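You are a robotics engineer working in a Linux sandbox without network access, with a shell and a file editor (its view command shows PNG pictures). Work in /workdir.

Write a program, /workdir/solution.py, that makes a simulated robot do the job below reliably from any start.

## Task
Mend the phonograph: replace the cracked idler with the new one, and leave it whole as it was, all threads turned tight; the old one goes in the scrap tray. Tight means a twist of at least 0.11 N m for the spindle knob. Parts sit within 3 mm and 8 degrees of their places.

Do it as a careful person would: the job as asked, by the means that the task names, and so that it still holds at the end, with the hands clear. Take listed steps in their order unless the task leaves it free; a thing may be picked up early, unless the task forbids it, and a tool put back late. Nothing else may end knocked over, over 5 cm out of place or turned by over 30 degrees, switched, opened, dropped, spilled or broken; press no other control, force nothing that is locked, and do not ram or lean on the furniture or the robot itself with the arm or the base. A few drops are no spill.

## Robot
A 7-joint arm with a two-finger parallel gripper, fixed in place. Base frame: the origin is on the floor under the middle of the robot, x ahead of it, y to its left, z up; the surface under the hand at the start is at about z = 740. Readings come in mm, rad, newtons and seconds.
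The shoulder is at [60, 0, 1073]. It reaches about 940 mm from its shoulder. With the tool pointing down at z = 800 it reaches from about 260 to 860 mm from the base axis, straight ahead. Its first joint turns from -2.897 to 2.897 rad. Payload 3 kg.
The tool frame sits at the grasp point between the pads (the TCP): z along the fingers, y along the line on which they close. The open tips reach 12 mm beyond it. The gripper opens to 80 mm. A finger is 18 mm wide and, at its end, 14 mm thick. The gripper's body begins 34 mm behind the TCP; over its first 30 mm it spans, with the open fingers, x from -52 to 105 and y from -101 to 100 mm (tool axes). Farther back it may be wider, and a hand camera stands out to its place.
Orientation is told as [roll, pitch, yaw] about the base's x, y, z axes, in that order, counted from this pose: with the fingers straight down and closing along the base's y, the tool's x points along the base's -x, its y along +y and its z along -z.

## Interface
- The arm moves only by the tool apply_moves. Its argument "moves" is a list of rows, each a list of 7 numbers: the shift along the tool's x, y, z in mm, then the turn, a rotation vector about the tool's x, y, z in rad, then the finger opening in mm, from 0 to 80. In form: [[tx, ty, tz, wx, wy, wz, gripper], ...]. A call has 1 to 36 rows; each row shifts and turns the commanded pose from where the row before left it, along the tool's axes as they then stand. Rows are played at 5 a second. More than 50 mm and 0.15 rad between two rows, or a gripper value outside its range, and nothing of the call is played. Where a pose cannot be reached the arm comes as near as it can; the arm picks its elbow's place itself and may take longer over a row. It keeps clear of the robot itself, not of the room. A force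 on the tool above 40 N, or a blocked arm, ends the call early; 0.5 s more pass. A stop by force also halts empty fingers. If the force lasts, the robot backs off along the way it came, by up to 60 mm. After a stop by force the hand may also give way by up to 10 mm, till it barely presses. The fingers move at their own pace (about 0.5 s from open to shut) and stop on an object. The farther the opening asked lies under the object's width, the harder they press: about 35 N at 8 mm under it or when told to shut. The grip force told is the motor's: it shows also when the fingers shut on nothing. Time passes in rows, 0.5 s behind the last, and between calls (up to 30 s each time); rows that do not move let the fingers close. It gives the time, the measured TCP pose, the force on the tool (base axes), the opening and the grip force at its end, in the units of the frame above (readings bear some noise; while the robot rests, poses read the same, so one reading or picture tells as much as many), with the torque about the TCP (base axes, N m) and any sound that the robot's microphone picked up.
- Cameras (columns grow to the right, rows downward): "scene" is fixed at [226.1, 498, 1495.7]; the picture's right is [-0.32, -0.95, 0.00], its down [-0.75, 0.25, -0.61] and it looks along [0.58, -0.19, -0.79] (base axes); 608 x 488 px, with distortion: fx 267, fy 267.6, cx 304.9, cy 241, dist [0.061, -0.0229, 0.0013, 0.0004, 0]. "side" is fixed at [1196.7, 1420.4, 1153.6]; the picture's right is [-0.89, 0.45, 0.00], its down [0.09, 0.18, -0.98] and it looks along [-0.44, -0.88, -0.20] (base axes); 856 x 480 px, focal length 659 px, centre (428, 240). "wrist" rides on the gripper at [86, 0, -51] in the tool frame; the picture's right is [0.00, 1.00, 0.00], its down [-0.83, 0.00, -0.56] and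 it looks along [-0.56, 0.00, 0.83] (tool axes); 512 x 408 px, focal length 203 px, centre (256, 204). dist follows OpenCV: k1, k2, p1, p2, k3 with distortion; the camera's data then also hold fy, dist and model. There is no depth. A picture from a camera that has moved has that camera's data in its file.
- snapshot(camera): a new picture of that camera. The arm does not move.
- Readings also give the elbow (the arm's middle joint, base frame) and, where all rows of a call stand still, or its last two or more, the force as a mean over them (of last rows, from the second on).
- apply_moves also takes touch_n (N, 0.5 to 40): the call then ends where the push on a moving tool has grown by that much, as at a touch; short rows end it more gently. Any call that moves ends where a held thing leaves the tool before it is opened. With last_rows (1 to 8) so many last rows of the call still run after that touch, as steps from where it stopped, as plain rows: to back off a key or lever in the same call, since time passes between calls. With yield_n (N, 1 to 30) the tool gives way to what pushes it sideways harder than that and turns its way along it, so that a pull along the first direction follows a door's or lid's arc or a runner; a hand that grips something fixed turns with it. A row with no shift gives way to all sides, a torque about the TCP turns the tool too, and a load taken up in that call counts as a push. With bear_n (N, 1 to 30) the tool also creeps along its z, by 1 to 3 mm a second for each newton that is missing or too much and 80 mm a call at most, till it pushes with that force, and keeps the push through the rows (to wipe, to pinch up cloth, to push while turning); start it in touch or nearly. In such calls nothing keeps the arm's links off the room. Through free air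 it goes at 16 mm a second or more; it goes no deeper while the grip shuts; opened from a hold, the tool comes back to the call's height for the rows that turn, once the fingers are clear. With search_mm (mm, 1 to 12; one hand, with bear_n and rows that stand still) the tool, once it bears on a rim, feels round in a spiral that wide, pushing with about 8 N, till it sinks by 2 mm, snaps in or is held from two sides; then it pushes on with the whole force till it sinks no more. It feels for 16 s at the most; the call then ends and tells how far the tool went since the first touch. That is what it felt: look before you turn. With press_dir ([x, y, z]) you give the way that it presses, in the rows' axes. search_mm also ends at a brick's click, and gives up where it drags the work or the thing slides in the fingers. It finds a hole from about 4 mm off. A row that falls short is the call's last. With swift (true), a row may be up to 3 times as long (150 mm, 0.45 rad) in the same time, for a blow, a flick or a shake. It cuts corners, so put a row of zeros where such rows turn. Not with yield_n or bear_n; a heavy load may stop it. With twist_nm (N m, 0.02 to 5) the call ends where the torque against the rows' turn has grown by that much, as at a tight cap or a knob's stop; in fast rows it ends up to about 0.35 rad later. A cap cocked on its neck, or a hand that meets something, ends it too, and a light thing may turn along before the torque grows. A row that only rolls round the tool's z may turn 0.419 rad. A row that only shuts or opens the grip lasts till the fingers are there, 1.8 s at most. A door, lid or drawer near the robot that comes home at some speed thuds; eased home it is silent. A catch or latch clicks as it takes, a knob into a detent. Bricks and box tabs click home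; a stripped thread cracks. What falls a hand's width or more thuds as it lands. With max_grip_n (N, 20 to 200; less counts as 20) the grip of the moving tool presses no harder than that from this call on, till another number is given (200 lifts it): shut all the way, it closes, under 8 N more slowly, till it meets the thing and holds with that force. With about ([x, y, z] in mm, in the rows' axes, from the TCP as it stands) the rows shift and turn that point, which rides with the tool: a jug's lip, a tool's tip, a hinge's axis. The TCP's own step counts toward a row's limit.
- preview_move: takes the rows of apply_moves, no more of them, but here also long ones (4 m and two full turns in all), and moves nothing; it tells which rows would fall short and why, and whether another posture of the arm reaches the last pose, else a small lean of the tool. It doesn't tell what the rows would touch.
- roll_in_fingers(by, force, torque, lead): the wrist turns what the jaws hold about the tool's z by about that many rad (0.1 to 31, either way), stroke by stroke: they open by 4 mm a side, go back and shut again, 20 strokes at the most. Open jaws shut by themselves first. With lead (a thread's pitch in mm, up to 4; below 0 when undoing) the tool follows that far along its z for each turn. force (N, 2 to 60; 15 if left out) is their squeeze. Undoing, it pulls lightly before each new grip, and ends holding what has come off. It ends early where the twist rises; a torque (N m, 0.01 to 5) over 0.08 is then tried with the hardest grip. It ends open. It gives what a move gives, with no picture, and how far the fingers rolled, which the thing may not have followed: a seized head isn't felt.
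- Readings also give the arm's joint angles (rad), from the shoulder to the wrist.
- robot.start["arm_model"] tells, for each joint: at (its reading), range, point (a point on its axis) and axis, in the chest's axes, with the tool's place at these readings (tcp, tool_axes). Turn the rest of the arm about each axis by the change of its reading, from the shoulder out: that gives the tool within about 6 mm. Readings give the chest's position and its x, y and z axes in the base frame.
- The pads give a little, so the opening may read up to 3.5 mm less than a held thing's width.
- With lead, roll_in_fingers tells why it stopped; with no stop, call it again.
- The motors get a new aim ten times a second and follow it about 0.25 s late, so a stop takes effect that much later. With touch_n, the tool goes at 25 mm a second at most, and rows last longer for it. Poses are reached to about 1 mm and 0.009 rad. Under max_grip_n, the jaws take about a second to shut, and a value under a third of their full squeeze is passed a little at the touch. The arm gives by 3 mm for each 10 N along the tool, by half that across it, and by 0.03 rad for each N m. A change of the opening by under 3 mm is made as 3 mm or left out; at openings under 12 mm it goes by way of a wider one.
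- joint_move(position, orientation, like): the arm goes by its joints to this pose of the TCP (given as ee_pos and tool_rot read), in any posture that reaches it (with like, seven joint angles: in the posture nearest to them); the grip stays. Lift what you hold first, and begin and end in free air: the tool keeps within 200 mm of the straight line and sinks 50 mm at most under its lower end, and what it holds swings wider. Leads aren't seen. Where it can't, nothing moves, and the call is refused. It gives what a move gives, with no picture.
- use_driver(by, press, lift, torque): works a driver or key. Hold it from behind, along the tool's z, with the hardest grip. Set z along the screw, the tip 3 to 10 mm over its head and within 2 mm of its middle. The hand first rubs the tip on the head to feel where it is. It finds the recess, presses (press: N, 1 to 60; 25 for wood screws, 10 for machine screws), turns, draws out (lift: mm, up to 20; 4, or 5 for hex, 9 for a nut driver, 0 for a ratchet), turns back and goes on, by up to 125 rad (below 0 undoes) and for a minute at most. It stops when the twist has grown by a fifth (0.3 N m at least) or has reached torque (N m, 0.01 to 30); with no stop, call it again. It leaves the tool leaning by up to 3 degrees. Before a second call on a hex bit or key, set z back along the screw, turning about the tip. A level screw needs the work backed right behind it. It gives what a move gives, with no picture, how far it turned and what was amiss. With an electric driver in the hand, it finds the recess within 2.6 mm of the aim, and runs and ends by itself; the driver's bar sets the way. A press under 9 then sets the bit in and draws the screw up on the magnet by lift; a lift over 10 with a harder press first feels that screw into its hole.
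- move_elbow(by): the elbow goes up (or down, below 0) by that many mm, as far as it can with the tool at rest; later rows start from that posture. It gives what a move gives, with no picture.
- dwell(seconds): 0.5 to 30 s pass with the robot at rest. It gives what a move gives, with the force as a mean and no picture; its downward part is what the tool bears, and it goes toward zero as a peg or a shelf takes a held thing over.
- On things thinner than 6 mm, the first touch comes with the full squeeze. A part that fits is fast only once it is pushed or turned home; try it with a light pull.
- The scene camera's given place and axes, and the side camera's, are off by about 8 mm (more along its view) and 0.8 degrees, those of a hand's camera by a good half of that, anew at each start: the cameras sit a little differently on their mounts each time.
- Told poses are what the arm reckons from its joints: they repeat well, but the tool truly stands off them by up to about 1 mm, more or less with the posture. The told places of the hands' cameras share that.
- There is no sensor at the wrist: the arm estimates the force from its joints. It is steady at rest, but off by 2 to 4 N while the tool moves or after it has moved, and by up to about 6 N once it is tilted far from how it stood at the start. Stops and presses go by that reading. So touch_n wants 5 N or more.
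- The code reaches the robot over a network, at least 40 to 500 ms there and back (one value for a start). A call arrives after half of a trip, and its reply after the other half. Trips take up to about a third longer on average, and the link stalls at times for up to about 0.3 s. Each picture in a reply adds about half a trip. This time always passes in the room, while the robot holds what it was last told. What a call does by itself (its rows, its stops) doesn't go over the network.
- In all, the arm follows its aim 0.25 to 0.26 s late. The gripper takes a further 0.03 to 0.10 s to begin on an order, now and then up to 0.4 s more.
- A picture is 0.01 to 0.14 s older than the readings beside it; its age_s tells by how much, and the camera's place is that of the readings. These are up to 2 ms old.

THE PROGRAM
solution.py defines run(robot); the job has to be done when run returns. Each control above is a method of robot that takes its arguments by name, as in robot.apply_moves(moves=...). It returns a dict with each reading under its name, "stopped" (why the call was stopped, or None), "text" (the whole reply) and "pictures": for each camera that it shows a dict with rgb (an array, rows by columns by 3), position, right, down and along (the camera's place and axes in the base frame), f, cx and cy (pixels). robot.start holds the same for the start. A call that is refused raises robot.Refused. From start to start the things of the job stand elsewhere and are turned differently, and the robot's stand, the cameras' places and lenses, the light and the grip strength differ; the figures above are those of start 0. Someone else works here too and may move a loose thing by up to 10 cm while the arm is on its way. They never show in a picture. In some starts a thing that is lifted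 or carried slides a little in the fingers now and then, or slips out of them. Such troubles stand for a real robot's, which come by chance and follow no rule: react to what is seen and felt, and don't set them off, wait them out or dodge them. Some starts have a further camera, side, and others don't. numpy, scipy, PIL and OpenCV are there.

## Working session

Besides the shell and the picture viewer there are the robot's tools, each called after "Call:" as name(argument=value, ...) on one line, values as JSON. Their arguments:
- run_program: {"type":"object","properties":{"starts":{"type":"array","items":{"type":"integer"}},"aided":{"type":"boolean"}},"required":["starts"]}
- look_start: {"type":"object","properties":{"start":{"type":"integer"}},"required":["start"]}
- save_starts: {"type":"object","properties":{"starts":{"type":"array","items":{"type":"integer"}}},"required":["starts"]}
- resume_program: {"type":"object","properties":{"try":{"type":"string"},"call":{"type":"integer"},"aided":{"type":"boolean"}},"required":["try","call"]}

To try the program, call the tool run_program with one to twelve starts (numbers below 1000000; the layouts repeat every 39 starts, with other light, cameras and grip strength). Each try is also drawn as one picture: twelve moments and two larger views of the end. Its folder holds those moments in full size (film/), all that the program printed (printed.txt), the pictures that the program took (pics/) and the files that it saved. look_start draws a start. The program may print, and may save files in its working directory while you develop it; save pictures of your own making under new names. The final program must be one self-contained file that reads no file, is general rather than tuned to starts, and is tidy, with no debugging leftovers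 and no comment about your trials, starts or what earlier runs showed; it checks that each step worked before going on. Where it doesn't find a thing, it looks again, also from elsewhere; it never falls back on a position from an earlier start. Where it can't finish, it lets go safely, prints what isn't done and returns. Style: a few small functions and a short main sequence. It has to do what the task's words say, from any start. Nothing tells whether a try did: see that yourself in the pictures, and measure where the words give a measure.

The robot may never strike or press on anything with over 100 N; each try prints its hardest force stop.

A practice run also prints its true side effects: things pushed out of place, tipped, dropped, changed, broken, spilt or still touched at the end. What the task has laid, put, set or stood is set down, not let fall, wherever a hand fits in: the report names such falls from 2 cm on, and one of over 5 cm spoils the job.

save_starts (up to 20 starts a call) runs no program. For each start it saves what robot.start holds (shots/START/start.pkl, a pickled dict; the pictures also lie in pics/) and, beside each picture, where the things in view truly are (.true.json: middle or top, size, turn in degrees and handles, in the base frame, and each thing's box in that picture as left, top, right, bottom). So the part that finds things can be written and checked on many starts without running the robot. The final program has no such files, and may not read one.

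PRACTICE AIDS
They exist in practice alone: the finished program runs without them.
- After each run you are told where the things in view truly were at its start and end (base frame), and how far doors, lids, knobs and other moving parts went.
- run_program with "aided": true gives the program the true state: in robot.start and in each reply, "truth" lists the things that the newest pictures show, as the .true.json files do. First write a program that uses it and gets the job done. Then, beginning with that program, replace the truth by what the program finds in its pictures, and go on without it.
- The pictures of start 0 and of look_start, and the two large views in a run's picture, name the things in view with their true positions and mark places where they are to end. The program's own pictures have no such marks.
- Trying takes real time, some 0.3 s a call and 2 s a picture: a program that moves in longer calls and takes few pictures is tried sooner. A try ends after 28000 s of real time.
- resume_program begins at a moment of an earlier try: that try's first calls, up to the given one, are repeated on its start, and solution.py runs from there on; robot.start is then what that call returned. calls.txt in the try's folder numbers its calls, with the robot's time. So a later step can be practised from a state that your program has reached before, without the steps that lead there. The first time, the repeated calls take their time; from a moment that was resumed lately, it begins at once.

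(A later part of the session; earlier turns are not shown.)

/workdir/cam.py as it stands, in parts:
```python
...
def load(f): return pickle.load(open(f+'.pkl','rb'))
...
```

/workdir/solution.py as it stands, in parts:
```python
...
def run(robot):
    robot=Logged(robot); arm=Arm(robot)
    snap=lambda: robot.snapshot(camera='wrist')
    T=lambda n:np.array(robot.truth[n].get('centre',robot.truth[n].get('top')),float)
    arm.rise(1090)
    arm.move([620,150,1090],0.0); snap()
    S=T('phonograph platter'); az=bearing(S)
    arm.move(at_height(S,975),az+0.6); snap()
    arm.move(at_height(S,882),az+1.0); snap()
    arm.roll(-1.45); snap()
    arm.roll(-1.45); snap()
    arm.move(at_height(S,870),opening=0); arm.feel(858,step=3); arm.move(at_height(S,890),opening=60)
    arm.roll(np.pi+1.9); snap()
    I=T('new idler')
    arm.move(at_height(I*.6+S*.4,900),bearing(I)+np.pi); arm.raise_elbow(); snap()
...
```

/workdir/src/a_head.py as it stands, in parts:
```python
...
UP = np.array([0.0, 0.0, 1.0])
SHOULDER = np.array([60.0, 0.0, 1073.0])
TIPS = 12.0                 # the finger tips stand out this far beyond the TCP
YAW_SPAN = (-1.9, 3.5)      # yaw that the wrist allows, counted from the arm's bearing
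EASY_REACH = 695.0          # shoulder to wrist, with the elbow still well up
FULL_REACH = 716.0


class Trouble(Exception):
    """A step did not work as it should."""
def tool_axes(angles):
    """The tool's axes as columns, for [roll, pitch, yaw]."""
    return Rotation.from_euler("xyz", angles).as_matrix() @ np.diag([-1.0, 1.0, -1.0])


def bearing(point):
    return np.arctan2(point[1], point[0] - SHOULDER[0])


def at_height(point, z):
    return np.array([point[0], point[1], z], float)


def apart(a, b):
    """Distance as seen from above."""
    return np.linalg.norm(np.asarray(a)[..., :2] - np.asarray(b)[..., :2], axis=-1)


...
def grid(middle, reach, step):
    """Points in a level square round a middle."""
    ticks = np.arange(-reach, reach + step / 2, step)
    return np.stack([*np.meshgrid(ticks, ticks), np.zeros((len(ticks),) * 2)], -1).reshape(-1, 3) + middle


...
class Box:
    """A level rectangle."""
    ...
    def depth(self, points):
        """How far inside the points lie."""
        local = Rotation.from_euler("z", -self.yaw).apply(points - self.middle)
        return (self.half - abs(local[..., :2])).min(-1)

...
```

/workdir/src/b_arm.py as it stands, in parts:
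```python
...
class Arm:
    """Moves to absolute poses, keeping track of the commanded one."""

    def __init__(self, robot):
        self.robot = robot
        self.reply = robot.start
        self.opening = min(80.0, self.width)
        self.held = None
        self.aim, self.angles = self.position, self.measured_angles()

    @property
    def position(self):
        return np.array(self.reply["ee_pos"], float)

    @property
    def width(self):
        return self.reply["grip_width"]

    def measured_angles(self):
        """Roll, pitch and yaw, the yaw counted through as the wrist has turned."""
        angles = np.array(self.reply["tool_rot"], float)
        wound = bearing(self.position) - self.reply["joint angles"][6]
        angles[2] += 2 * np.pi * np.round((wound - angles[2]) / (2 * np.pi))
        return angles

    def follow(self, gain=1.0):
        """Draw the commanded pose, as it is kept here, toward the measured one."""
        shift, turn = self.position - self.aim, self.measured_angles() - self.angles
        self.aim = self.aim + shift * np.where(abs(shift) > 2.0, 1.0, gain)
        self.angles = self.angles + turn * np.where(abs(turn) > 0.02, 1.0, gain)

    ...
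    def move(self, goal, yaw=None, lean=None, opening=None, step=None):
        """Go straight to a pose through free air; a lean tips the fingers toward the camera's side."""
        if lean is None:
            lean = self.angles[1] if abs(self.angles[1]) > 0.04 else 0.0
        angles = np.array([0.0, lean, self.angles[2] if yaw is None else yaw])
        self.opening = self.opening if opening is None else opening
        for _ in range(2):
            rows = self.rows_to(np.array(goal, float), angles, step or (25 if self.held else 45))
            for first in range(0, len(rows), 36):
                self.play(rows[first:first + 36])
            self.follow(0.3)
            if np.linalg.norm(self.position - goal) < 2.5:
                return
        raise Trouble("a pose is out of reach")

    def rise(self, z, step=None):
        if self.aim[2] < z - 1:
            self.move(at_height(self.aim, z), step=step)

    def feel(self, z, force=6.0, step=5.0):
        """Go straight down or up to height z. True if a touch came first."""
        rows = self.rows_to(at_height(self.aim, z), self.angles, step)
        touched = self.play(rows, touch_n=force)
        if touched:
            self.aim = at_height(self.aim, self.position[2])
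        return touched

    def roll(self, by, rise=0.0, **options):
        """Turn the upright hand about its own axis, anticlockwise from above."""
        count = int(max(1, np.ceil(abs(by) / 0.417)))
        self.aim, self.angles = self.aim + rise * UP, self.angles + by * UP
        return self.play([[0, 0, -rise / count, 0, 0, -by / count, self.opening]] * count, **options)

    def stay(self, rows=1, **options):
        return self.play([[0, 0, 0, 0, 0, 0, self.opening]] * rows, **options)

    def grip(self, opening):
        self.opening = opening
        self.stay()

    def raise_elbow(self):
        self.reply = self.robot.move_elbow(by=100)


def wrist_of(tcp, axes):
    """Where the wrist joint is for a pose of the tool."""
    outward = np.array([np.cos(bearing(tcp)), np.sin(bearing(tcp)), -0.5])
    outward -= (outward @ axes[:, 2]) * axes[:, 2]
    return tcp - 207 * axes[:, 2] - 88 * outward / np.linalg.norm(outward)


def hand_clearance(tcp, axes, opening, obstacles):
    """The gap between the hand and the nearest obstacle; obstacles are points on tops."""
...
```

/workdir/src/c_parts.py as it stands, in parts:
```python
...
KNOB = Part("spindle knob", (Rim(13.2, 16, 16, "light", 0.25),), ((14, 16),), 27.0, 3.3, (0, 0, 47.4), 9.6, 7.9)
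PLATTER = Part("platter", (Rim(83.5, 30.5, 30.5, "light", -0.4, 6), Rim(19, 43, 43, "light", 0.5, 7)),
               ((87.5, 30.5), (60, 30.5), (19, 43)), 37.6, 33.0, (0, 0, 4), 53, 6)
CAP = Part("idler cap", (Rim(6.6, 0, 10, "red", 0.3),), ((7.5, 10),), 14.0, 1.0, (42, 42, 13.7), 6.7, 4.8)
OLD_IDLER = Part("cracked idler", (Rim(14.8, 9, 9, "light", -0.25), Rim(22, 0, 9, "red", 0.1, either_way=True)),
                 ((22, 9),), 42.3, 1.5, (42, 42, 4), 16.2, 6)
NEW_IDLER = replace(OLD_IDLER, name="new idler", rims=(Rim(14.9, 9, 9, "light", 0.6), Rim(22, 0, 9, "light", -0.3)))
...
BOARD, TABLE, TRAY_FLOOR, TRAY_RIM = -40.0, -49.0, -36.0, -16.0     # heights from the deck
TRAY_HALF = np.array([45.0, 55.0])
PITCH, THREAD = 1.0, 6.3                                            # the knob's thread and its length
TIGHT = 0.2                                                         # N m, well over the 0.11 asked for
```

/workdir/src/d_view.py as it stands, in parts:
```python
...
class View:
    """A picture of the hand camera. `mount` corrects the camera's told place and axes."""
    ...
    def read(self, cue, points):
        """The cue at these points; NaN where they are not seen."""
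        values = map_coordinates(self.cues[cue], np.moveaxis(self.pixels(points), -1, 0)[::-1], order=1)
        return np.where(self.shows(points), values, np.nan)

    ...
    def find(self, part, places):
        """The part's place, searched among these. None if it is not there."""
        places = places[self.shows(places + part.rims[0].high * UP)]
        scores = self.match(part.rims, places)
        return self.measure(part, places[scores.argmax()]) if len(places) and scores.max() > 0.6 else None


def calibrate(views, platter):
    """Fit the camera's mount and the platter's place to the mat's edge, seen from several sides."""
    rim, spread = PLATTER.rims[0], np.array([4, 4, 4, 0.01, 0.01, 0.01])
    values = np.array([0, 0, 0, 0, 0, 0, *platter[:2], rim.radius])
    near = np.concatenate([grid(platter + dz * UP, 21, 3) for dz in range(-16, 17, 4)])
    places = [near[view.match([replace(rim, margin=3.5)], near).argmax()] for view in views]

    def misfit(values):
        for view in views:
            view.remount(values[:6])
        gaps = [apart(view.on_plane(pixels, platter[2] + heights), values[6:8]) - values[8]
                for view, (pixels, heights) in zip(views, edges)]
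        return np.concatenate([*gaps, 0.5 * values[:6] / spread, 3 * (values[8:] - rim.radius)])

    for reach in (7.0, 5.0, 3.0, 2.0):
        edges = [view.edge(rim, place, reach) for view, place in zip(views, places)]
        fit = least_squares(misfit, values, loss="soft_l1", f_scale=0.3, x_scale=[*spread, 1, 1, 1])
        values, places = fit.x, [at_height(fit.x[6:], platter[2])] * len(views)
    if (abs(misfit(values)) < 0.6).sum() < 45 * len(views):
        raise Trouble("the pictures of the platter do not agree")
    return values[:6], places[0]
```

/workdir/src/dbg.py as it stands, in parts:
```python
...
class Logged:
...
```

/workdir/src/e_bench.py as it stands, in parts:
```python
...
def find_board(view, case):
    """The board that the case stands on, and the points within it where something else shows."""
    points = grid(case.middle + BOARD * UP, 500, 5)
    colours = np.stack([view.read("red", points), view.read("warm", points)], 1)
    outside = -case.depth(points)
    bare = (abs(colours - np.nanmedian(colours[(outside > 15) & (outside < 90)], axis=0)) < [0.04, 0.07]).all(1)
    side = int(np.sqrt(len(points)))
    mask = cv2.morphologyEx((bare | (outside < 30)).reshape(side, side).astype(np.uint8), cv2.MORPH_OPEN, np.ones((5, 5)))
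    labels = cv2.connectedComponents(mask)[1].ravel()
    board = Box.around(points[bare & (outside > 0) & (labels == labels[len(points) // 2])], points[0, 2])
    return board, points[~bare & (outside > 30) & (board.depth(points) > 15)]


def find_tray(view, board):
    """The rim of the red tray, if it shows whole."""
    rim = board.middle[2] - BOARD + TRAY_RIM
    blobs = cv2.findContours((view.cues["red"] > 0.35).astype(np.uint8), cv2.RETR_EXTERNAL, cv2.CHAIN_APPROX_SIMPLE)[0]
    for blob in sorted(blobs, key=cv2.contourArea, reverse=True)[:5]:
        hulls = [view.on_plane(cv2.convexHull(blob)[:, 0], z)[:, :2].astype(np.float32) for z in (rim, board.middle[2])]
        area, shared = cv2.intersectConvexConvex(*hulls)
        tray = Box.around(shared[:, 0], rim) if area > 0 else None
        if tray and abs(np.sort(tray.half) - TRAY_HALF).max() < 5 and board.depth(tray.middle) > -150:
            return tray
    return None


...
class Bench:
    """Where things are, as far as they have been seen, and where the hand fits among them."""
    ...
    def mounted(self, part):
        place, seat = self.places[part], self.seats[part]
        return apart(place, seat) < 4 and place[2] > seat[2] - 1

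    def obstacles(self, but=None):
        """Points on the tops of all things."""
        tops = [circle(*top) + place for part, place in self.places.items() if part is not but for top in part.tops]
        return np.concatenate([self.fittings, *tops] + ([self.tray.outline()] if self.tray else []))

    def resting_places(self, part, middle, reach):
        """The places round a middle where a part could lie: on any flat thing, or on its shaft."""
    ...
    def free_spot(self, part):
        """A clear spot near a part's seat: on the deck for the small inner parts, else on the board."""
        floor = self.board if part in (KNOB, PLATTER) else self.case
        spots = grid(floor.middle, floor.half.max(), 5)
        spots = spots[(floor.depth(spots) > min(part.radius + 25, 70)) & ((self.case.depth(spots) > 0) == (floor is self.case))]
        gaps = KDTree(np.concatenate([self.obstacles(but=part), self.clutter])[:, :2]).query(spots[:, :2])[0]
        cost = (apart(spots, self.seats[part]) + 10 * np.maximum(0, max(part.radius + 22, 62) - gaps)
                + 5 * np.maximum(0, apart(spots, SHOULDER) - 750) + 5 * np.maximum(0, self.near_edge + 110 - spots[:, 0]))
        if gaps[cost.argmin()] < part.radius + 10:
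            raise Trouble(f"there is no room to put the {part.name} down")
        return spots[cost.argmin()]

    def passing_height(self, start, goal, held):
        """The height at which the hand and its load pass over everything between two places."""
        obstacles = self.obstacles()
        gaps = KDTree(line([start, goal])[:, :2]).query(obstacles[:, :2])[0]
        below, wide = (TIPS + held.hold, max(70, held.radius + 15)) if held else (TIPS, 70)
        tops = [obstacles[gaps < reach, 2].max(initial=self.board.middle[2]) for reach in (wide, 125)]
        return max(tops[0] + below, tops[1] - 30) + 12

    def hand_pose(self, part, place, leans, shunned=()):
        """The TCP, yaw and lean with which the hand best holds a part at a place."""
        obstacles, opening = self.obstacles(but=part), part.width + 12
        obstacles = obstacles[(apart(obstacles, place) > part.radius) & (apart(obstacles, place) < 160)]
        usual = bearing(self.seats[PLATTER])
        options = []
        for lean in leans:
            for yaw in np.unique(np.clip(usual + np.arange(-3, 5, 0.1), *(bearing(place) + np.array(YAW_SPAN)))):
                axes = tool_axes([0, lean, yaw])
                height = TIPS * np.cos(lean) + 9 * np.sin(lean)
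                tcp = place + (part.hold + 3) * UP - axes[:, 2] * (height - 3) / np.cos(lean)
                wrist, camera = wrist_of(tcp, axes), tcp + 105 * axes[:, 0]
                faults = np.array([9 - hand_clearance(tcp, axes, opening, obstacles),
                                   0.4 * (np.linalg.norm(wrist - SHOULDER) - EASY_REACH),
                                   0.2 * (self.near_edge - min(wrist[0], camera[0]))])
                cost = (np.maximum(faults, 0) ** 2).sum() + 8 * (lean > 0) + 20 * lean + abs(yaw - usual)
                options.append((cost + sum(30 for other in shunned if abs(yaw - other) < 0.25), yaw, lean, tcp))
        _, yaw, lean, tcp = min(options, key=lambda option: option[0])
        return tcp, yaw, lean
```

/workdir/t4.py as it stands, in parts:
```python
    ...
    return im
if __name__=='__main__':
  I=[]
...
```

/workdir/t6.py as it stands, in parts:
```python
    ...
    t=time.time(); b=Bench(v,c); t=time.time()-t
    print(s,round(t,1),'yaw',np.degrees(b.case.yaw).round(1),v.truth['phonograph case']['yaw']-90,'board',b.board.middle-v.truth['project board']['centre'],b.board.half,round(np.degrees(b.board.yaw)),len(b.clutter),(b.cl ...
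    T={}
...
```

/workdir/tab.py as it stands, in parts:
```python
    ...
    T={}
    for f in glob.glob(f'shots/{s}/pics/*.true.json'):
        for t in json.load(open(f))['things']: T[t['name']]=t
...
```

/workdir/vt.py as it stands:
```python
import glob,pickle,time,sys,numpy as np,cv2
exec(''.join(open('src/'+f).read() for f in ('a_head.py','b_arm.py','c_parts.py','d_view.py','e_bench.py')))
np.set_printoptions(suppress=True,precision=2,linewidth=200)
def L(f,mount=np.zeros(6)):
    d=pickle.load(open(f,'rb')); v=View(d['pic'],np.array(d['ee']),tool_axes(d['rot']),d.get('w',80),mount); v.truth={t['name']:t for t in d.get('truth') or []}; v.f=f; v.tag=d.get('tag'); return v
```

```bash
cd /workdir; python - <<'E'
s=open('src/e_bench.py').read()
s=s.replace('''    colours = np.stack([view.read("red", points), view.read("warm", points)], 1)
    outside = -case.depth(points)
    bare = (abs(colours - np.nanmedian(colours[(outside > 15) & (outside < 90)], axis=0)) < [0.04, 0.07]).all(1)
''','''    colours = np.stack([view.read(cue, points) for cue in ("red", "warm", "light")], 1)
    outside = -case.depth(points)
    colours -= np.nanmedian(colours[(outside > 15) & (outside < 90)], axis=0)
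    bare = ((colours > [-0.04, -0.07, -0.8]) & (colours < [0.04, 0.07, 0.4])).all(1)
''').replace("bare & (outside > 0) &","bare & (outside > 60) &").replace("TRAY_HALF).max() < 5","TRAY_HALF).max() < 7")
open('src/e_bench.py','w').write(s)
E
cat > src/f_job.py <<'E'
# ---------------------------------------------------------------- looking and handling

class Hands:
    """Finds, takes and puts down parts."""

    def __init__(self, robot):
        self.arm = Arm(robot)
        self.mount = np.zeros(6)
        self.bench = None
        self.bad_yaws = []

    def look(self):
        arm = self.arm
        picture = arm.robot.snapshot(camera="wrist")["pictures"]["wrist"]
        return View(picture, arm.position, tool_axes(arm.reply["tool_rot"]), arm.width, self.mount)

    def lookouts(self, first):
        """Views from above a place, and then from all over the board."""
        bench = self.bench
        places = [first] + sorted((bench.board.middle + [0, y, 0] for y in (-260, 0, 260)), key=lambda p: apart(p, first))
        for place in places:
            place = SHOULDER + (place - SHOULDER) * min(1.0, 760 / apart(place, SHOULDER))
            place[0] = max(place[0], bench.near_edge + 110)
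            for turn in (0.0, np.pi):
                self.travel(at_height(place, bench.case.middle[2] + 130), bearing(place) + turn)
                yield self.look()

    def spot(self, part, view, reach):
        """Note where a view shows a part. False if it does not."""
        bench = self.bench
        place = view.find(part, bench.resting_places(part, view.tcp, reach))
        if place is not None:
            bench.places[part] = place
        return place is not None

    def seek(self, part, first):
        self.bench.places.pop(part, None)
        if not any(self.spot(part, view, 230) for view in self.lookouts(first)):
            raise Trouble(f"the {part.name} is not to be seen")

    def spot_tray(self, view):
        tray = find_tray(view, self.bench.board)
        self.bench.tray = tray or self.bench.tray
        return tray is not None

    def seek_tray(self, first):
        if not any(self.spot_tray(view) for view in self.lookouts(first)):
            raise Trouble("the scrap tray is not to be seen")

    def pass_over(self, goal, yaw, lean=0.0, opening=None):
        """Go over everything to above a goal."""
        arm = self.arm
        height = max(goal[2], self.bench.passing_height(arm.aim, goal, arm.held))
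        arm.rise(height, step=10 if arm.held else None)
        turned = abs(yaw - arm.angles[2]) > 1.0
        arm.move(at_height(goal, height), yaw, lean, opening)
        if turned:
            arm.raise_elbow()

    def travel(self, goal, yaw, lean=0.0, opening=None):
        self.pass_over(goal, yaw, lean, opening)
        if self.lower(goal[2]) > 3:
            self.bad_yaws.append(yaw)
            raise Trouble("something is in the hand's way")

    def lower(self, z, beyond=0.0, step=5.0):
        """Down to height z or a little beyond, by feel where anything is near. Returns how far above z it ends."""
        arm = self.arm
        free = max(z - beyond, self.bench.passing_height(arm.aim, arm.aim, arm.held))
        if arm.aim[2] > free + 5:
            arm.move(at_height(arm.aim, free))
        if arm.aim[2] > z - beyond + 0.5 and arm.feel(z - beyond, step=step) and arm.aim[2] > z + 3:
            arm.feel(z - beyond, step=step)     # the force reading is rough: an early touch is tried twice
        return arm.position[2] - z

    def touch_top(self, top):
        """The height of a thing's top, felt with the shut fingers."""
        self.arm.move(top + (TIPS + 10) * UP, opening=0)
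        if not self.arm.feel(top[2] + TIPS - 15, step=2.5):
            raise Trouble("nothing was felt where the knob should be")
        height = self.arm.position[2] - TIPS
        self.arm.rise(height + TIPS + 10)
        return height

    def take(self, part):
        """Find a part and grip it. The look is repeated close up, since it may have been moved."""
        arm, bench = self.arm, self.bench
        if part not in bench.places:
            self.seek(part, arm.position)
        for _ in range(5):
            place = bench.places[part]
            tcp, yaw, lean = bench.hand_pose(part, place, LEANS, self.bad_yaws)
            self.travel(tcp + 30 * UP, yaw, lean, part.width + 12)
            if not self.spot(part, self.look(), 120):
                self.seek(part, place)
            elif np.linalg.norm(bench.places[part] - place) < 5:
                break
        else:
            raise Trouble(f"the {part.name} keeps moving")
        tcp += bench.places[part] - place
        arm.move(at_height(tcp, arm.aim[2]))
        if self.lower(tcp[2]) > 2.5:
            self.bad_yaws.append(yaw)
            raise Trouble(f"the fingers did not get round the {part.name}")
        arm.move(tcp)
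        arm.grip(0)
        if abs(arm.width - part.width) > 3:
            raise Trouble(f"the fingers did not close on the {part.name}")

    def lift(self, part):
        """Lift the gripped part clear of what it was on."""
        clear = 10 + (part.shaft if self.bench.mounted(part) else 0)
        self.arm.held = part
        del self.bench.places[part]
        self.arm.move(self.arm.aim + 6 * UP, step=3)
        self.arm.move(self.arm.aim + (clear - 6) * UP, step=10)

    def release(self, place):
        part, self.arm.held = self.arm.held, None
        self.bench.places[part] = place
        self.arm.grip(part.width + 10)

    def set_down(self, place, leans):
        """Stand the held part on a flat place and let go."""
        arm = self.arm
        tcp, yaw, lean = self.bench.hand_pose(arm.held, place, leans, self.bad_yaws)
        self.pass_over(tcp, yaw, lean)
        if not -6 < self.lower(tcp[2], beyond=9) < 12:
            self.bad_yaws.append(yaw)
            self.bench.clutter = np.append(self.bench.clutter, [place], axis=0)
            raise Trouble(f"the {arm.held.name} did not come to stand")
        self.release(place)

    def park(self, part):
        self.set_down(self.bench.free_spot(part), [self.arm.lean])

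    def slip_on(self, part):
        """Bring the held part over its shaft and let it down as far as it goes lightly."""
        arm, bench = self.arm, self.bench
        if arm.lean:
            self.park(part)
            self.take(part)
            self.lift(part)
        tcp, yaw, _ = bench.hand_pose(part, bench.seats[part], [0.0], self.bad_yaws)
        self.travel(tcp + (part.shaft + 10) * UP, yaw)
        first = self.lower(tcp[2], beyond=6, step=3)
        if first > part.slack:
            arm.stay(3, bear_n=10, search_mm=4)
            arm.follow()
            if self.lower(tcp[2], beyond=6, step=3) > min(part.slack + 4, first - 2.5):
                raise Trouble(f"the {part.name} does not go on its shaft")

    def confirm(self, part, place, within):
        """Back off and see that a part lies at a place."""
        self.arm.rise(self.arm.aim[2] + 35)
        if not self.spot(part, self.look(), 60):
            self.seek(part, place)
        if np.linalg.norm(self.bench.places[part] - place) > within:
            raise Trouble(f"the {part.name} is not in its place")

    def let_go(self):
        """Put down whatever is held and get the hand clear."""
        arm = self.arm
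        for _ in range(3):
            with suppress(Trouble):
                if arm.held:
                    self.park(arm.held)
        arm.held = None
        with suppress(Trouble):
            arm.grip(min(80.0, arm.width + 10) if arm.width > 5 and arm.opening < arm.width - 1 else arm.opening)
            arm.rise(self.bench.case.middle[2] + 130 if self.bench else LOOKOUT_HEIGHT)


# ---------------------------------------------------------------- the steps

def find_platter(hands):
    """A view of the whole table, and the rough place of the platter in it."""
    hands.arm.rise(LOOKOUT_HEIGHT)
    for x, y in LOOKOUTS:
        hands.arm.move([x, y, LOOKOUT_HEIGHT], 0.0, opening=80)
        view = hands.look()
        place = view.find(PLATTER, grid([x + 30, y, TABLE_TOP - TABLE + PLATTER.seat[2]], 320, 4))
        if place is not None:
            return view, place
    raise Trouble("the phonograph is not to be seen")


def survey(hands):
    """Find the phonograph, true the camera on its platter, and find the tray and the new idler."""
    arm = hands.arm
    overview, platter = find_platter(hands)
    arm.move(platter + 180 * UP, bearing(platter) + 1.5)
    views = [overview, hands.look()]
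    arm.move(platter + 95 * UP)
    for turn in (3.1, 1.4, -0.3, -1.9):
        arm.roll(bearing(platter) + turn - arm.angles[2])
        views.append(hands.look())
    platter = calibrate(views, platter)[1]
    knob_top = platter + (KNOB.seat[2] + KNOB.tops[0][1] - PLATTER.seat[2]) * UP
    platter[2] += hands.touch_top(knob_top) - knob_top[2]
    hands.mount, platter = calibrate(views, platter)
    bench = hands.bench = Bench(overview, platter)
    beside = bench.case.middle + [0, 230, 0]
    if not hands.spot_tray(overview):
        hands.seek_tray(beside)
    if not hands.spot(NEW_IDLER, overview, 400):
        hands.seek(NEW_IDLER, beside)


def turn_knob(hands, z, way, opening=0.0, **options):
    """One stroke of the wrist from grip height z, following the thread; way 1 undoes, -1 does up."""
    arm, axis = hands.arm, hands.bench.seats[KNOB]
    start, end = (bearing(axis) + np.array(YAW_SPAN))[::way]
    arm.grip(KNOB.width + 11)
    arm.follow(0.3)
    arm.roll(start - arm.angles[2], rise=z - arm.aim[2])
    arm.move(at_height(axis, z))
    arm.grip(opening)
    arm.roll(end - start, rise=way * STROKE_RISE, **options)


def unscrew(hands):
    """Turn the gripped knob until a light pull lifts it."""
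    arm = hands.arm
    free = hands.bench.seats[KNOB][2] + KNOB.hold + TIPS + THREAD
    for z in np.arange(arm.aim[2], free + 4, STROKE_RISE):
        turn_knob(hands, z, 1)
        if z > free - 1.5 * STROKE_RISE and not arm.feel(z + 7, step=1.5):
            return
    raise Trouble("the knob does not come off its thread")


def take_off(hands, part):
    hands.take(part)
    if part is KNOB and hands.bench.mounted(KNOB):
        unscrew(hands)
    if part is OLD_IDLER and hands.bench.mounted(OLD_IDLER):
        for other in (NEW_IDLER, CAP):
            hands.bench.seats[other] = at_height(hands.bench.places[part], hands.bench.seats[other][2])
    hands.lift(part)


def put_aside(hands, part):
    take_off(hands, part)
    hands.park(part)


def scrap(hands, part):
    bench = hands.bench
    take_off(hands, part)
    hands.pass_over(*bench.hand_pose(part, tray_floor(bench), LEANS))
    if not hands.spot_tray(hands.look()):
        hands.seek_tray(bench.tray.middle)
    hands.set_down(tray_floor(bench), LEANS)
    hands.confirm(part, tray_floor(bench), within=40)


def tray_floor(bench):
    return bench.tray.middle + (TRAY_FLOOR - TRAY_RIM) * UP


def put_on(hands, part):
    seat = hands.bench.seats[part]
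    take_off(hands, part)
    hands.slip_on(part)
    hands.release(seat)
    hands.confirm(part, seat, within=3)


def press_on(hands, part):
    """Put the cap on its post and press until it snaps home."""
    arm, seat = hands.arm, hands.bench.seats[part]
    take_off(hands, part)
    hands.slip_on(part)
    snapped = arm.press(22)
    hands.release(seat)
    if not snapped:
        hands.confirm(part, seat, within=4)
        hands.touch_top(seat + part.tops[0][1] * UP)
        arm.feel(seat[2] + TIPS, step=2.5)
        arm.press(30)
        arm.rise(arm.aim[2] + 8)
        arm.grip(part.width + 12)
    hands.confirm(part, seat, within=2.5)


def screw_on(hands, part):
    """Start the knob on its thread, run it down with a light grip, and turn it tight."""
    arm, seat = hands.arm, hands.bench.seats[part]
    low = seat[2] + part.hold + TIPS
    take_off(hands, part)
    hands.slip_on(part)
    arm.roll(bearing(seat) + YAW_SPAN[0] - arm.angles[2], bear_n=5)
    hands.release(seat)
    turn_knob(hands, low + THREAD, -1, bear_n=5)
    for z in np.arange(low + THREAD - STROKE_RISE, low + STROKE_RISE / 2, -STROKE_RISE):
        turn_knob(hands, z, -1, opening=part.width - 2)
    arm.grip(part.width + 11)
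    arm.roll(2.7)
    arm.move(at_height(seat, low + 0.5))
    tight = any(arm.tighten(6.0, TIGHT, PITCH) for _ in range(4))
    arm.rise(low + 25)
    top = seat + part.tops[0][1] * UP
    if abs(hands.touch_top(top) - top[2]) > 1.5 or not tight:
        raise Trouble("the knob is not screwed down tight")


def persist(hands, step, *parts):
    """Do a step; where it goes wrong, get clear and begin it anew."""
    hands.bad_yaws.clear()
    for tries_left in reversed(range(TRIES)):
        try:
            return step(hands, *parts)
        except (Trouble, hands.arm.robot.Refused) as trouble:
            print(f"{trouble}; " + ("trying again" if tries_left else "giving up"))
            hands.let_go()
    raise Trouble


def run(robot):
    hands = Hands(robot)
    steps = [("find the phonograph, the tray and the new idler", survey),
             ("unscrew the knob", put_aside, KNOB),
             ("lift off the platter", put_aside, PLATTER),
             ("pull off the cap", put_aside, CAP),
             ("put the cracked idler in the scrap tray", scrap, OLD_IDLER),
             ("fit the new idler", put_on, NEW_IDLER),
             ("press the cap home", press_on, CAP),
             ("put the platter back", put_on, PLATTER),
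             ("screw the knob on tight", screw_on, KNOB)]
    for index, (_, *step) in enumerate(steps):
        try:
            persist(hands, *step)
        except Trouble:
            print("Not done: " + "; ".join(name for name, *_ in steps[index:]) + ".")
            return
    hands.let_go()
    print("The phonograph is mended.")
E
python - <<'E'
s=open('/workdir/src/b_arm.py').read()
s=s.replace('''    def measured_angles(self):''','''    @property
    def lean(self):
        return self.angles[1] if abs(self.angles[1]) > 0.04 else 0.0

    def measured_angles(self):''')
s=s.replace('''        if lean is None:
            lean = self.angles[1] if abs(self.angles[1]) > 0.04 else 0.0
        angles = np.array([0.0, lean, self.angles[2] if yaw is None else yaw])
''','''        angles = np.array([0.0, self.lean if lean is None else lean, self.angles[2] if yaw is None else yaw])
''')
s=s.replace('''    def raise_elbow(self):''','''    def press(self, force):
        """Bear straight down for a while. True if something snapped home."""
        self.stay(12, bear_n=force)
        self.follow()
        return "snap" in self.reply["text"]

    def tighten(self, by, torque, pitch):
        """Turn what is between the fingers clockwise. True once the torque is reached."""
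        self.reply = self.robot.roll_in_fingers(by=by, torque=torque, lead=pitch, force=30)
        self.opening = self.width
        self.follow()
        return "torque asked" in self.reply["text"]

    def raise_elbow(self):''')
open('/workdir/src/b_arm.py','w').write(s)
s=open('/workdir/src/a_head.py').read()
s=s.replace("FULL_REACH = 716.0\n",'''LEANS = (0.0, 0.1, 0.2, 0.3, 0.4, 0.55, 0.7)
TABLE_TOP = 740.0           # roughly; the heights that count are felt
LOOKOUT_HEIGHT = 1090.0
LOOKOUTS = ((620, 150), (620, -150), (480, 400), (480, -400))
TRIES = 5
''')
open('/workdir/src/a_head.py','w').write(s)
s=open('/workdir/src/c_parts.py').read()
s=s.replace("TIGHT =","STROKE_RISE = PITCH * (YAW_SPAN[1] - YAW_SPAN[0]) / (2 * np.pi)\nTIGHT =")
open('/workdir/src/c_parts.py','w').write(s)
E
cat > build.sh <<'E'
#!/bin/bash
# build.sh [dev]
cd /workdir
cat src/a_head.py src/b_arm.py src/c_parts.py src/d_view.py src/e_bench.py src/f_job.py > solution.py
if [ "$1" = dev ]; then cat src/dbg.py >> solution.py; printf '\n_run=run\ndef run(robot): _run(Logged(robot))\n' >> solution.py; fi
python -c "import ast;ast.parse(open('solution.py').read())"; wc -l solution.py
E
chmod +x build.sh
cat > t7.py <<'E'
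exec(open('vt.py').read())
import json
def layout(s):
    T={}
    for f in glob.glob(f'shots/{s}/pics/*.true.json'):
        for t in json.load(open(f))['things']: T[t['name']+('' if 'centre' in t else '_')]=t
    return T
def mk(s):
    T=layout(s); B=np.array(T['project board']['centre']); p=at_height(T['phonograph platter']['centre'],793); yaw=np.radians(T['phonograph case']['yaw']-90)
    global find_case_yaw,find_board
    find_case_yaw=lambda v,o:yaw; find_board=lambda v,c:(Box(at_height(B,749),0,np.array([157,414.])),np.zeros((0,3)))
    b=Bench(None,p); b.tray=Box(at_height(B+[-40,330,0],773),0,TRAY_HALF); b.places[NEW_IDLER]=at_height(B+[30,210,0],749); return b
def rep(b,part,place,leans):
    tcp,yaw,lean=b.hand_pose(part,place,leans); ax=tool_axes([0,lean,yaw]); o=b.obstacles(but=part); o=o[apart(o,place)>part.radius]; w=wrist_of(tcp,ax)
    return lean,f"y{yaw-bearing(place):.1f} l{lean:.1f} g{min(99,hand_clearance(tcp,ax,part.width+12,o)):.0f} r{np.linalg.norm(w-SHOULDER):.0f} n{w[0]-b.near_edge:.0f}"
if __name__=='__main__':
  for s in range(39):
    try: b=mk(s)
    except KeyError as e: print(s,e); continue
    o=[]; S=b.seats[PLATTER]; t=time.time()
    for part in (KNOB,PLATTER,CAP):
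        if part is CAP: o.append('capoff '+rep(b,part,b.seats[part],[0])[1])
        del b.places[part]; q=b.free_spot(part); b.places[part]=q; o.append(f"{part.name[-4:]} {(q-S)[:2].round().astype(int).tolist()} "+(rep(b,part,q,[0])[1] if part is CAP else ''))
    o.append('old '+rep(b,OLD_IDLER,b.seats[OLD_IDLER],[0])[1]); del b.places[OLD_IDLER]
    o.append('tray '+rep(b,OLD_IDLER,b.tray.middle-20*UP,LEANS)[1])
    l,r=rep(b,NEW_IDLER,b.places[NEW_IDLER],LEANS); o.append('new '+r)
    if l:
        del b.places[NEW_IDLER]; q=b.free_spot(NEW_IDLER); o.append(f"re {(q-S)[:2].round().astype(int).tolist()} "+rep(b,NEW_IDLER,q,[l])[1])
    print(s,' | '.join(o))
E
python t6.py | grep -v tray; time python t7.py
```

```text
3 0.4 yaw 4.3 4.0 board [-0.31 -0.29  5.  ] [412.5 155. ] 90 634 55.26101554684422
9 0.5 yaw -5.8 -6.0 board [1.2  1.21 5.  ] [155. 415.] 0 913 204.2866662027954
17 0.4 yaw 5.2 5.0 board [-0.59  0.88  5.  ] [155.55 412.74] 0 698 220.28806274465737
20 0.4 yaw 0.6 0.0 board [-1.54  0.94  5.  ] [412.5 155. ] 90 659 235.04986955504825
24 0.4 yaw 2.9 3.0 board [-2.67 -1.62  5.  ] [155.99 412.55] 0 745 220.20112276016988
32 0.4 yaw 1.1 2.0 board [-0.57 -2.17  5.  ] [415.08 155.78] 90 627 -359.91474488203073
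0 knob [10, -167]  | tter [95, -257]  | capoff y-0.0 l0.0 g2 r586 n107 |  cap [52, -40] y-0.0 l0.0 g10 r568 n117 | old y-0.1 l0.0 g9 r587 n107 | tray y2.9 l0.2 g5 r691 n26 | new y-1.9 l0.0 g8 r697 n118
1 'project board'
2 knob [-1, -169]  | tter [64, -274]  | capoff y-0.0 l0.0 g2 r566 n132 |  cap [47, -45] y0.1 l0.0 g11 r559 n133 | old y-0.0 l0.0 g10 r567 n132 | tray y-1.3 l0.0 g7 r624 n50 | new y-1.9 l0.0 g12 r614 n110
3 'project board'
4 'project board'
5 knob [0, -169]  | tter [110, -229]  | capoff y-0.0 l0.0 g2 r558 n97 |  cap [48, -46] y-0.1 l0.0 g13 r537 n96 | old y-0.2 l0.0 g10 r559 n97 | tray y-0.2 l0.0 g7 r691 n56 | new y0.0 l0.0 g8 r667 n115
6 'project board'
7 'project board'
8 'project board'
9 'project board'
10 'project board'
11 'project board'
12 knob [0, -168]  | tter [120, -218]  | capoff y-0.0 l0.0 g2 r526 n82 |  cap [51, -45] y0.1 l0.0 g11 r517 n87 | old y-0.0 l0.0 g9 r527 n82 | tray y-0.1 l0.0 g7 r657 n53 | new y-1.8 l0.0 g13 r639 n113
13 'project board'
14 'project board'
15 'project board'
16 'project board'
17 'project board'
18 'project board'
19 'project board'
20 'project board'
21 'project board'
22 'project board'
23 knob [-20, -166]  | tter [90, -226]  | capoff y-0.0 l0.0 g2 r561 n114 |  cap [48, -46] y-0.0 l0.0 g13 r546 n115 | old y-0.1 l0.0 g9 r562 n114 | tray y-1.4 l0.0 g7 r657 n53 | new y-1.7 l0.0 g8 r639 n113
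24 knob [-2, -169]  | tter [63, -274]  | capoff y-0.0 l0.0 g2 r597 n137 |  cap [53, -40] y0.1 l0.0 g10 r587 n147 | old y-0.0 l0.0 g10 r598 n137 | tray y-0.2 l0.0 g7 r691 n56 | new y-1.9 l0.0 g10 r667 n115
25 knob [1, -171]  | tter [66, -276]  | capoff y-0.0 l0.0 g2 r575 n130 |  cap [51, -45] y0.1 l0.0 g11 r566 n136 | old y-0.0 l0.0 g10 r576 n130 | tray y-0.1 l0.0 g7 r657 n53 | new y-1.9 l0.0 g12 r639 n113
26 knob [-2, -168]  | tter [63, -273]  | capoff y-0.0 l0.0 g2 r569 n134 |  cap [48, -45] y0.1 l0.0 g12 r561 n135 | old y-0.0 l0.0 g10 r570 n134 | tray y-1.3 l0.0 g7 r624 n50 | new y-1.9 l0.0 g8 r614 n110
27 'project board'
28 'project board'
29 knob [29, -166]  | tter [-36, -271]  | capoff y-0.0 l0.0 g2 r599 n105 |  cap [54, -40] y0.1 l0.0 g15 r596 n116 | old y-0.0 l0.0 g10 r600 n105 | tray y-0.1 l0.0 g8 r694 n50 | new y-1.8 l0.0 g10 r681 n111
30 'project board'
31 knob [-20, -166]  | tter [85, -231]  | capoff y-0.0 l0.0 g2 r588 n104 |  cap [46, -51] y0.1 l0.0 g9 r576 n101 | old y-0.1 l0.0 g10 r589 n104 | tray y-1.3 l0.0 g7 r662 n47 | new y-1.9 l0.0 g9 r658 n109
32 'project board'
33 'project board'
34 'project board'
35 'project board'
36 'project board'
37 'project board'
38 knob [1, -169]  | tter [91, -254]  | capoff y-0.1 l0.0 g2 r541 n108 |  cap [50, -40] y0.1 l0.0 g16 r539 n114 | old y-0.1 l0.0 g10 r542 n108 | tray y-0.1 l0.0 g7 r624 n50 | new y-1.8 l0.0 g13 r614 n110
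real	0m1.516s
user	0m1.632s
sys	0m0.076s
```

```bash
cd /workdir; python - <<'E'
s=open('src/e_bench.py').read()
a=s.index("        spots = spots[(floor.depth"); b=s.index("        if gaps[cost.argmin()]")
s=s[:a]+'''        spots = spots[(floor.depth(spots) > 40) & ((self.case.depth(spots) > 0) == (floor is self.case))]
        gaps = KDTree(np.concatenate([self.obstacles(but=part), self.clutter])[:, :2]).query(spots[:, :2])[0]
        faults = [2 * (max(part.radius + 22, 62) - gaps), part.radius + 10 - floor.depth(spots),
                  apart(spots, SHOULDER) - 750, self.near_edge + 110 - spots[:, 0]]
        cost = apart(spots, self.seats[part]) + 5 * np.maximum(faults, 0).sum(0)
'''+s[b:]
s=s.replace("obstacles = obstacles[(apart(obstacles, place) > part.radius) & (apart(obstacles, place) < 160)]","distances = apart(obstacles, place)\n        obstacles = obstacles[(distances > part.radius) & (distances < 160) & (obstacles[:, 2] > place[2] + 1)]")
open('src/e_bench.py','w').write(s)
s=open('t7.py').read()
s=s.replace("B=np.array(T['project board']['centre'])","B=np.array(T['project board']['centre']) if 'project board' in T else np.array(T['new idler']['centre'])-[30,210,0] if 'new idler' in T else np.array(T['scrap tray']['centre'])-[-40,330,0]").replace("o=o[apart(o,place)>part.radius]","o=o[(apart(o,place)>part.radius)&(o[:,2]>place[2]+1)]").replace("print(s,' | '.join(o))","print(s,b.board.middle[:2].astype(int),'|'.join(o))")
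open('t7.py','w').write(s)
E
python t7.py | sed 's/ l0.0//g; s/  */ /g'
```

```text
0 [637 275] knob [10, -167] |tter [-35, -282] |capoff y-0.0 g17 r586 n107| cap [52, -40] y-0.0 g10 r568 n117|old y-0.1 g9 r587 n107|tray y2.9 l0.2 g5 r691 n26|new y-1.9 g8 r697 n118
1 [637 275] knob [1, -169] |tter [-64, -274] |capoff y-0.0 g17 r610 n137| cap [54, -40] y-0.0 g13 r595 n146|old y-0.1 g10 r611 n137|tray y2.8 l0.2 g5 r692 n26|new y-1.9 g13 r697 n118
2 [637 125] knob [-1, -169] |tter [-61, -279] |capoff y-0.0 g19 r566 n132| cap [47, -45] y0.1 g11 r559 n133|old y-0.0 g10 r567 n132|tray y-1.3 g7 r624 n50|new y-1.9 g12 r614 n110
3 [737 175] knob [34, -165] |tter [-31, -270] |capoff y-0.0 g19 r646 n103| cap [52, -40] y0.1 g15 r643 n114|old y-0.0 g10 r647 n103|tray y3.0 l0.2 g5 r694 n14|new y3.4 l0.1 g6 r706 n94|re [-48, 70] y0.9 l0.1 g9 r585 n27
4 [687 175] knob [-11, -167] |tter [49, -277] |capoff y-0.0 g17 r619 n126| cap [45, -46] y-0.0 g11 r602 n122|old y-0.1 g10 r620 n126|tray y-0.1 g7 r694 n50|new y-1.6 g8 r681 n111
5 [637 225] knob [0, -169] |tter [80, -264] |capoff y-0.0 g17 r558 n97| cap [48, -46] y-0.1 g13 r537 n96|old y-0.2 g10 r559 n97|tray y-0.2 g7 r691 n56|new y0.0 g8 r667 n115
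6 [637 175] knob [0, -171] |tter [90, -256] |capoff y-0.0 g17 r533 n83| cap [51, -45] y0.1 g9 r521 n88|old y-0.1 g10 r534 n83|tray y-1.4 g8 r657 n53|new y-1.7 g8 r639 n113
7 [637 225] knob [38, -164] |tter [-27, -269] |capoff y-0.0 g18 r561 n100| cap [56, -35] y0.1 g14 r556 n115|old y-0.0 g9 r562 n100|tray y-0.2 g8 r691 n56|new y-1.9 g14 r667 n115
8 [637 275] knob [32, -164] |tter [-43, -264] |capoff y-0.0 g18 r592 n112| cap [59, -35] y0.1 g13 r584 n131|old y-0.0 g10 r593 n112|tray y2.9 l0.2 g5 r691 n26|new y-1.9 g9 r697 n118
9 [637 275] knob [-20, -166] |tter [85, -231] |capoff y-0.0 g17 r580 n100| cap [49, -46] y-0.1 g10 r552 n99|old y-0.3 g10 r580 n100|tray y2.9 l0.2 g5 r691 n26|new y-1.7 g8 r697 n118
10 [737 175] knob [-1, -167] |tter [89, -252] |capoff y-0.0 g18 r629 n82| cap [51, -45] y0.1 g11 r619 n88|old y-0.0 g9 r630 n82|tray y3.1 l0.2 g5 r694 n14|new y-1.9 l0.2 g4 r713 n113|re [-9, -55] y-0.9 l0.2 g13 r585 n59
11 [737 75] knob [1, -169] |tter [-44, -284] |capoff y-0.1 g17 r632 n107| cap [50, -40] y0.1 g19 r637 n114|old y-0.1 g9 r633 n107|tray y-1.2 g7 r674 n43|new y-1.6 g12 r682 n105
12 [637 175] knob [0, -168] |tter [90, -253] |capoff y-0.0 g17 r526 n82| cap [51, -45] y0.1 g11 r517 n87|old y-0.0 g9 r527 n82|tray y-0.1 g7 r657 n53|new y-1.8 g13 r639 n113
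13 [737 125] knob [0, -170] |tter [55, -280] |capoff y-0.0 g19 r642 n109| cap [51, -45] y0.1 g16 r640 n116|old y-0.0 g10 r643 n109|tray y0.0 g7 r702 n45|new y-1.7 g9 r702 n107
14 [637 275] knob [-2, -171] |tter [83, -261] |capoff y-0.0 g17 r567 n92| cap [50, -40] y-0.1 g13 r546 n96|old y-0.2 g10 r567 n92|tray y2.9 l0.2 g5 r691 n26|new y1.2 g9 r697 n118
15 [687 125] knob [-18, -166] |tter [72, -251] |capoff y-0.0 g18 r583 n101| cap [49, -46] y0.1 g14 r577 n102|old y-0.0 g10 r584 n101|tray y-0.0 g7 r662 n47|new y-1.8 g14 r658 n109
16 [740 170] knob [0, -168] |tter [55, -278] |capoff y-0.0 g19 r652 n109| cap [50, -40] y0.1 g14 r647 n116|old y-0.0 g10 r653 n109|tray y3.0 l0.2 g5 r693 n13|new y1.9 l0.4 g8 r705 n59|re [-45, 65] y-1.7 l0.4 g11 r571 n34
17 [687 225] knob [1, -168] |tter [-64, -273] |capoff y-0.0 g19 r643 n132| cap [51, -40] y0.1 g9 r633 n143|old y-0.0 g10 r644 n132|tray y2.9 l0.2 g5 r689 n20|new y-1.9 g8 r708 n114
18 [637 275] knob [0, -169] |tter [-65, -274] |capoff y-0.0 g17 r610 n137| cap [53, -40] y-0.0 g12 r595 n147|old y-0.1 g10 r611 n137|tray y2.8 l0.2 g4 r692 n26|new y-1.9 g14 r697 n118
19 [737 125] knob [-8, -167] |tter [77, -257] |capoff y-0.0 g19 r621 n89| cap [47, -45] y0.1 g13 r615 n90|old y-0.0 g10 r622 n89|tray y0.0 g7 r702 n45|new y-1.7 g10 r702 n107
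20 [787 75] knob [-18, -167] |tter [-73, -277] |capoff y-0.1 g16 r710 n135| cap [-45, 65] y1.0 g12 r627 n49|old y-0.1 g10 r711 n135|tray y3.2 l0.1 g6 r697 n23|new y2.1 l0.4 g9 r696 n50|re [-45, -45] y-1.0 l0.4 g10 r670 n93
21 [687 225] knob [7, -167] |tter [-38, -282] |capoff y-0.0 g18 r627 n117| cap [52, -40] y0.1 g10 r617 n127|old y-0.0 g10 r627 n117|tray y2.9 l0.2 g5 r689 n20|new y-1.9 l0.1 g7 r701 n117|re [-48, 70] y0.9 l0.1 g13 r571 n40
22 [737 175] knob [29, -166] |tter [-16, -281] |capoff y-0.0 g19 r631 n85| cap [54, -40] y0.1 g15 r627 n96|old y-0.0 g10 r631 n85|tray y3.1 l0.2 g5 r694 n14|new y2.0 l0.3 g1 r701 n66|re [-6, -55] y-0.7 l0.3 g11 r616 n92
23 [637 175] knob [-20, -166] |tter [60, -261] |capoff y-0.0 g17 r561 n114| cap [48, -46] y-0.0 g13 r546 n115|old y-0.1 g9 r562 n114|tray y-1.4 g7 r657 n53|new y-1.7 g8 r639 n113
24 [637 225] knob [-2, -169] |tter [-67, -274] |capoff y-0.0 g18 r597 n137| cap [53, -40] y0.1 g10 r587 n147|old y-0.0 g10 r598 n137|tray y-0.2 g7 r691 n56|new y-1.9 g10 r667 n115
25 [637 175] knob [1, -171] |tter [-59, -281] |capoff y-0.0 g18 r575 n130| cap [51, -45] y0.1 g11 r566 n136|old y-0.0 g10 r576 n130|tray y-0.1 g7 r657 n53|new y-1.9 g12 r639 n113
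26 [637 125] knob [-2, -168] |tter [-62, -278] |capoff y-0.0 g18 r569 n134| cap [48, -45] y0.1 g12 r561 n135|old y-0.0 g10 r570 n134|tray y-1.3 g7 r624 n50|new y-1.9 g8 r614 n110
27 [737 175] knob [1, -169] |tter [66, -274] |capoff y-0.0 g19 r650 n109| cap [50, -40] y0.1 g13 r643 n115|old y-0.0 g10 r650 n109|tray y3.0 l0.2 g5 r694 n14|new y1.9 l0.4 g7 r705 n59|re [-40, 75] y-1.8 l0.4 g12 r568 n30
28 [687 125] knob [29, -165] |tter [-36, -270] |capoff y-0.1 g16 r586 n100| cap [55, -35] y0.1 g19 r593 n117|old y-0.1 g10 r587 n100|tray y-1.3 g7 r662 n47|new y-1.8 g11 r658 n109
29 [687 175] knob [29, -166] |tter [-36, -271] |capoff y-0.0 g19 r599 n105| cap [54, -40] y0.1 g15 r596 n116|old y-0.0 g10 r600 n105|tray y-0.1 g8 r694 n50|new y-1.8 g10 r681 n111
30 [687 125] knob [1, -169] |tter [66, -274] |capoff y-0.1 g19 r590 n108| cap [50, -40] y0.1 g16 r589 n114|old y-0.1 g10 r591 n108|tray y-0.0 g7 r662 n47|new y-1.7 g14 r658 n109
31 [687 125] knob [-20, -166] |tter [70, -251] |capoff y-0.0 g17 r588 n104| cap [46, -51] y0.1 g9 r576 n101|old y-0.1 g10 r589 n104|tray y-1.3 g7 r662 n47|new y-1.9 g9 r658 n109
32 [637 125] knob [33, -166] |tter [93, -276] |capoff y-0.1 g19 r509 n75| cap [54, -40] y0.1 g19 r511 n86|old y-0.1 g10 r510 n75|tray y-1.3 g7 r624 n50|new y-1.7 g11 r614 n110
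33 [637 275] knob [0, -170] |tter [-65, -275] |capoff y-0.0 g17 r621 n142| cap [51, -45] y-0.1 g13 r598 n146|old y-0.2 g10 r622 n142|tray y2.9 l0.2 g5 r691 n26|new y-1.8 g8 r697 n118
34 [687 175] knob [36, -164] |tter [-24, -274] |capoff y-0.1 g19 r587 n89| cap [55, -35] y0.1 g17 r588 n105|old y-0.1 g10 r588 n89|tray y-0.1 g7 r694 n50|new y-1.9 g12 r681 n111
35 [687 175] knob [1, -169] |tter [-64, -274] |capoff y-0.0 g18 r633 n140| cap [51, -45] y0.1 g12 r625 n146|old y-0.0 g10 r634 n140|tray y-0.1 g8 r694 n50|new y-1.9 g12 r681 n111
36 [687 75] knob [-2, -168] |tter [-67, -273] |capoff y-0.1 g17 r612 n135| cap [50, -40] y0.1 g19 r615 n142|old y-0.1 g10 r613 n135|tray y-1.2 g8 r633 n45|new y-1.8 g15 r637 n106
37 [637 125] knob [1, -169] |tter [66, -274] |capoff y-0.1 g19 r541 n108| cap [50, -40] y0.1 g16 r539 n114|old y-0.1 g10 r542 n108|tray y-0.1 g7 r624 n50|new y-1.8 g13 r614 n110
38 [637 125] knob [1, -169] |tter [66, -274] |capoff y-0.1 g19 r541 n108| cap [50, -40] y0.1 g16 r539 n114|old y-0.1 g10 r542 n108|tray y-0.1 g7 r624 n50|new y-1.8 g13 r614 n110
```

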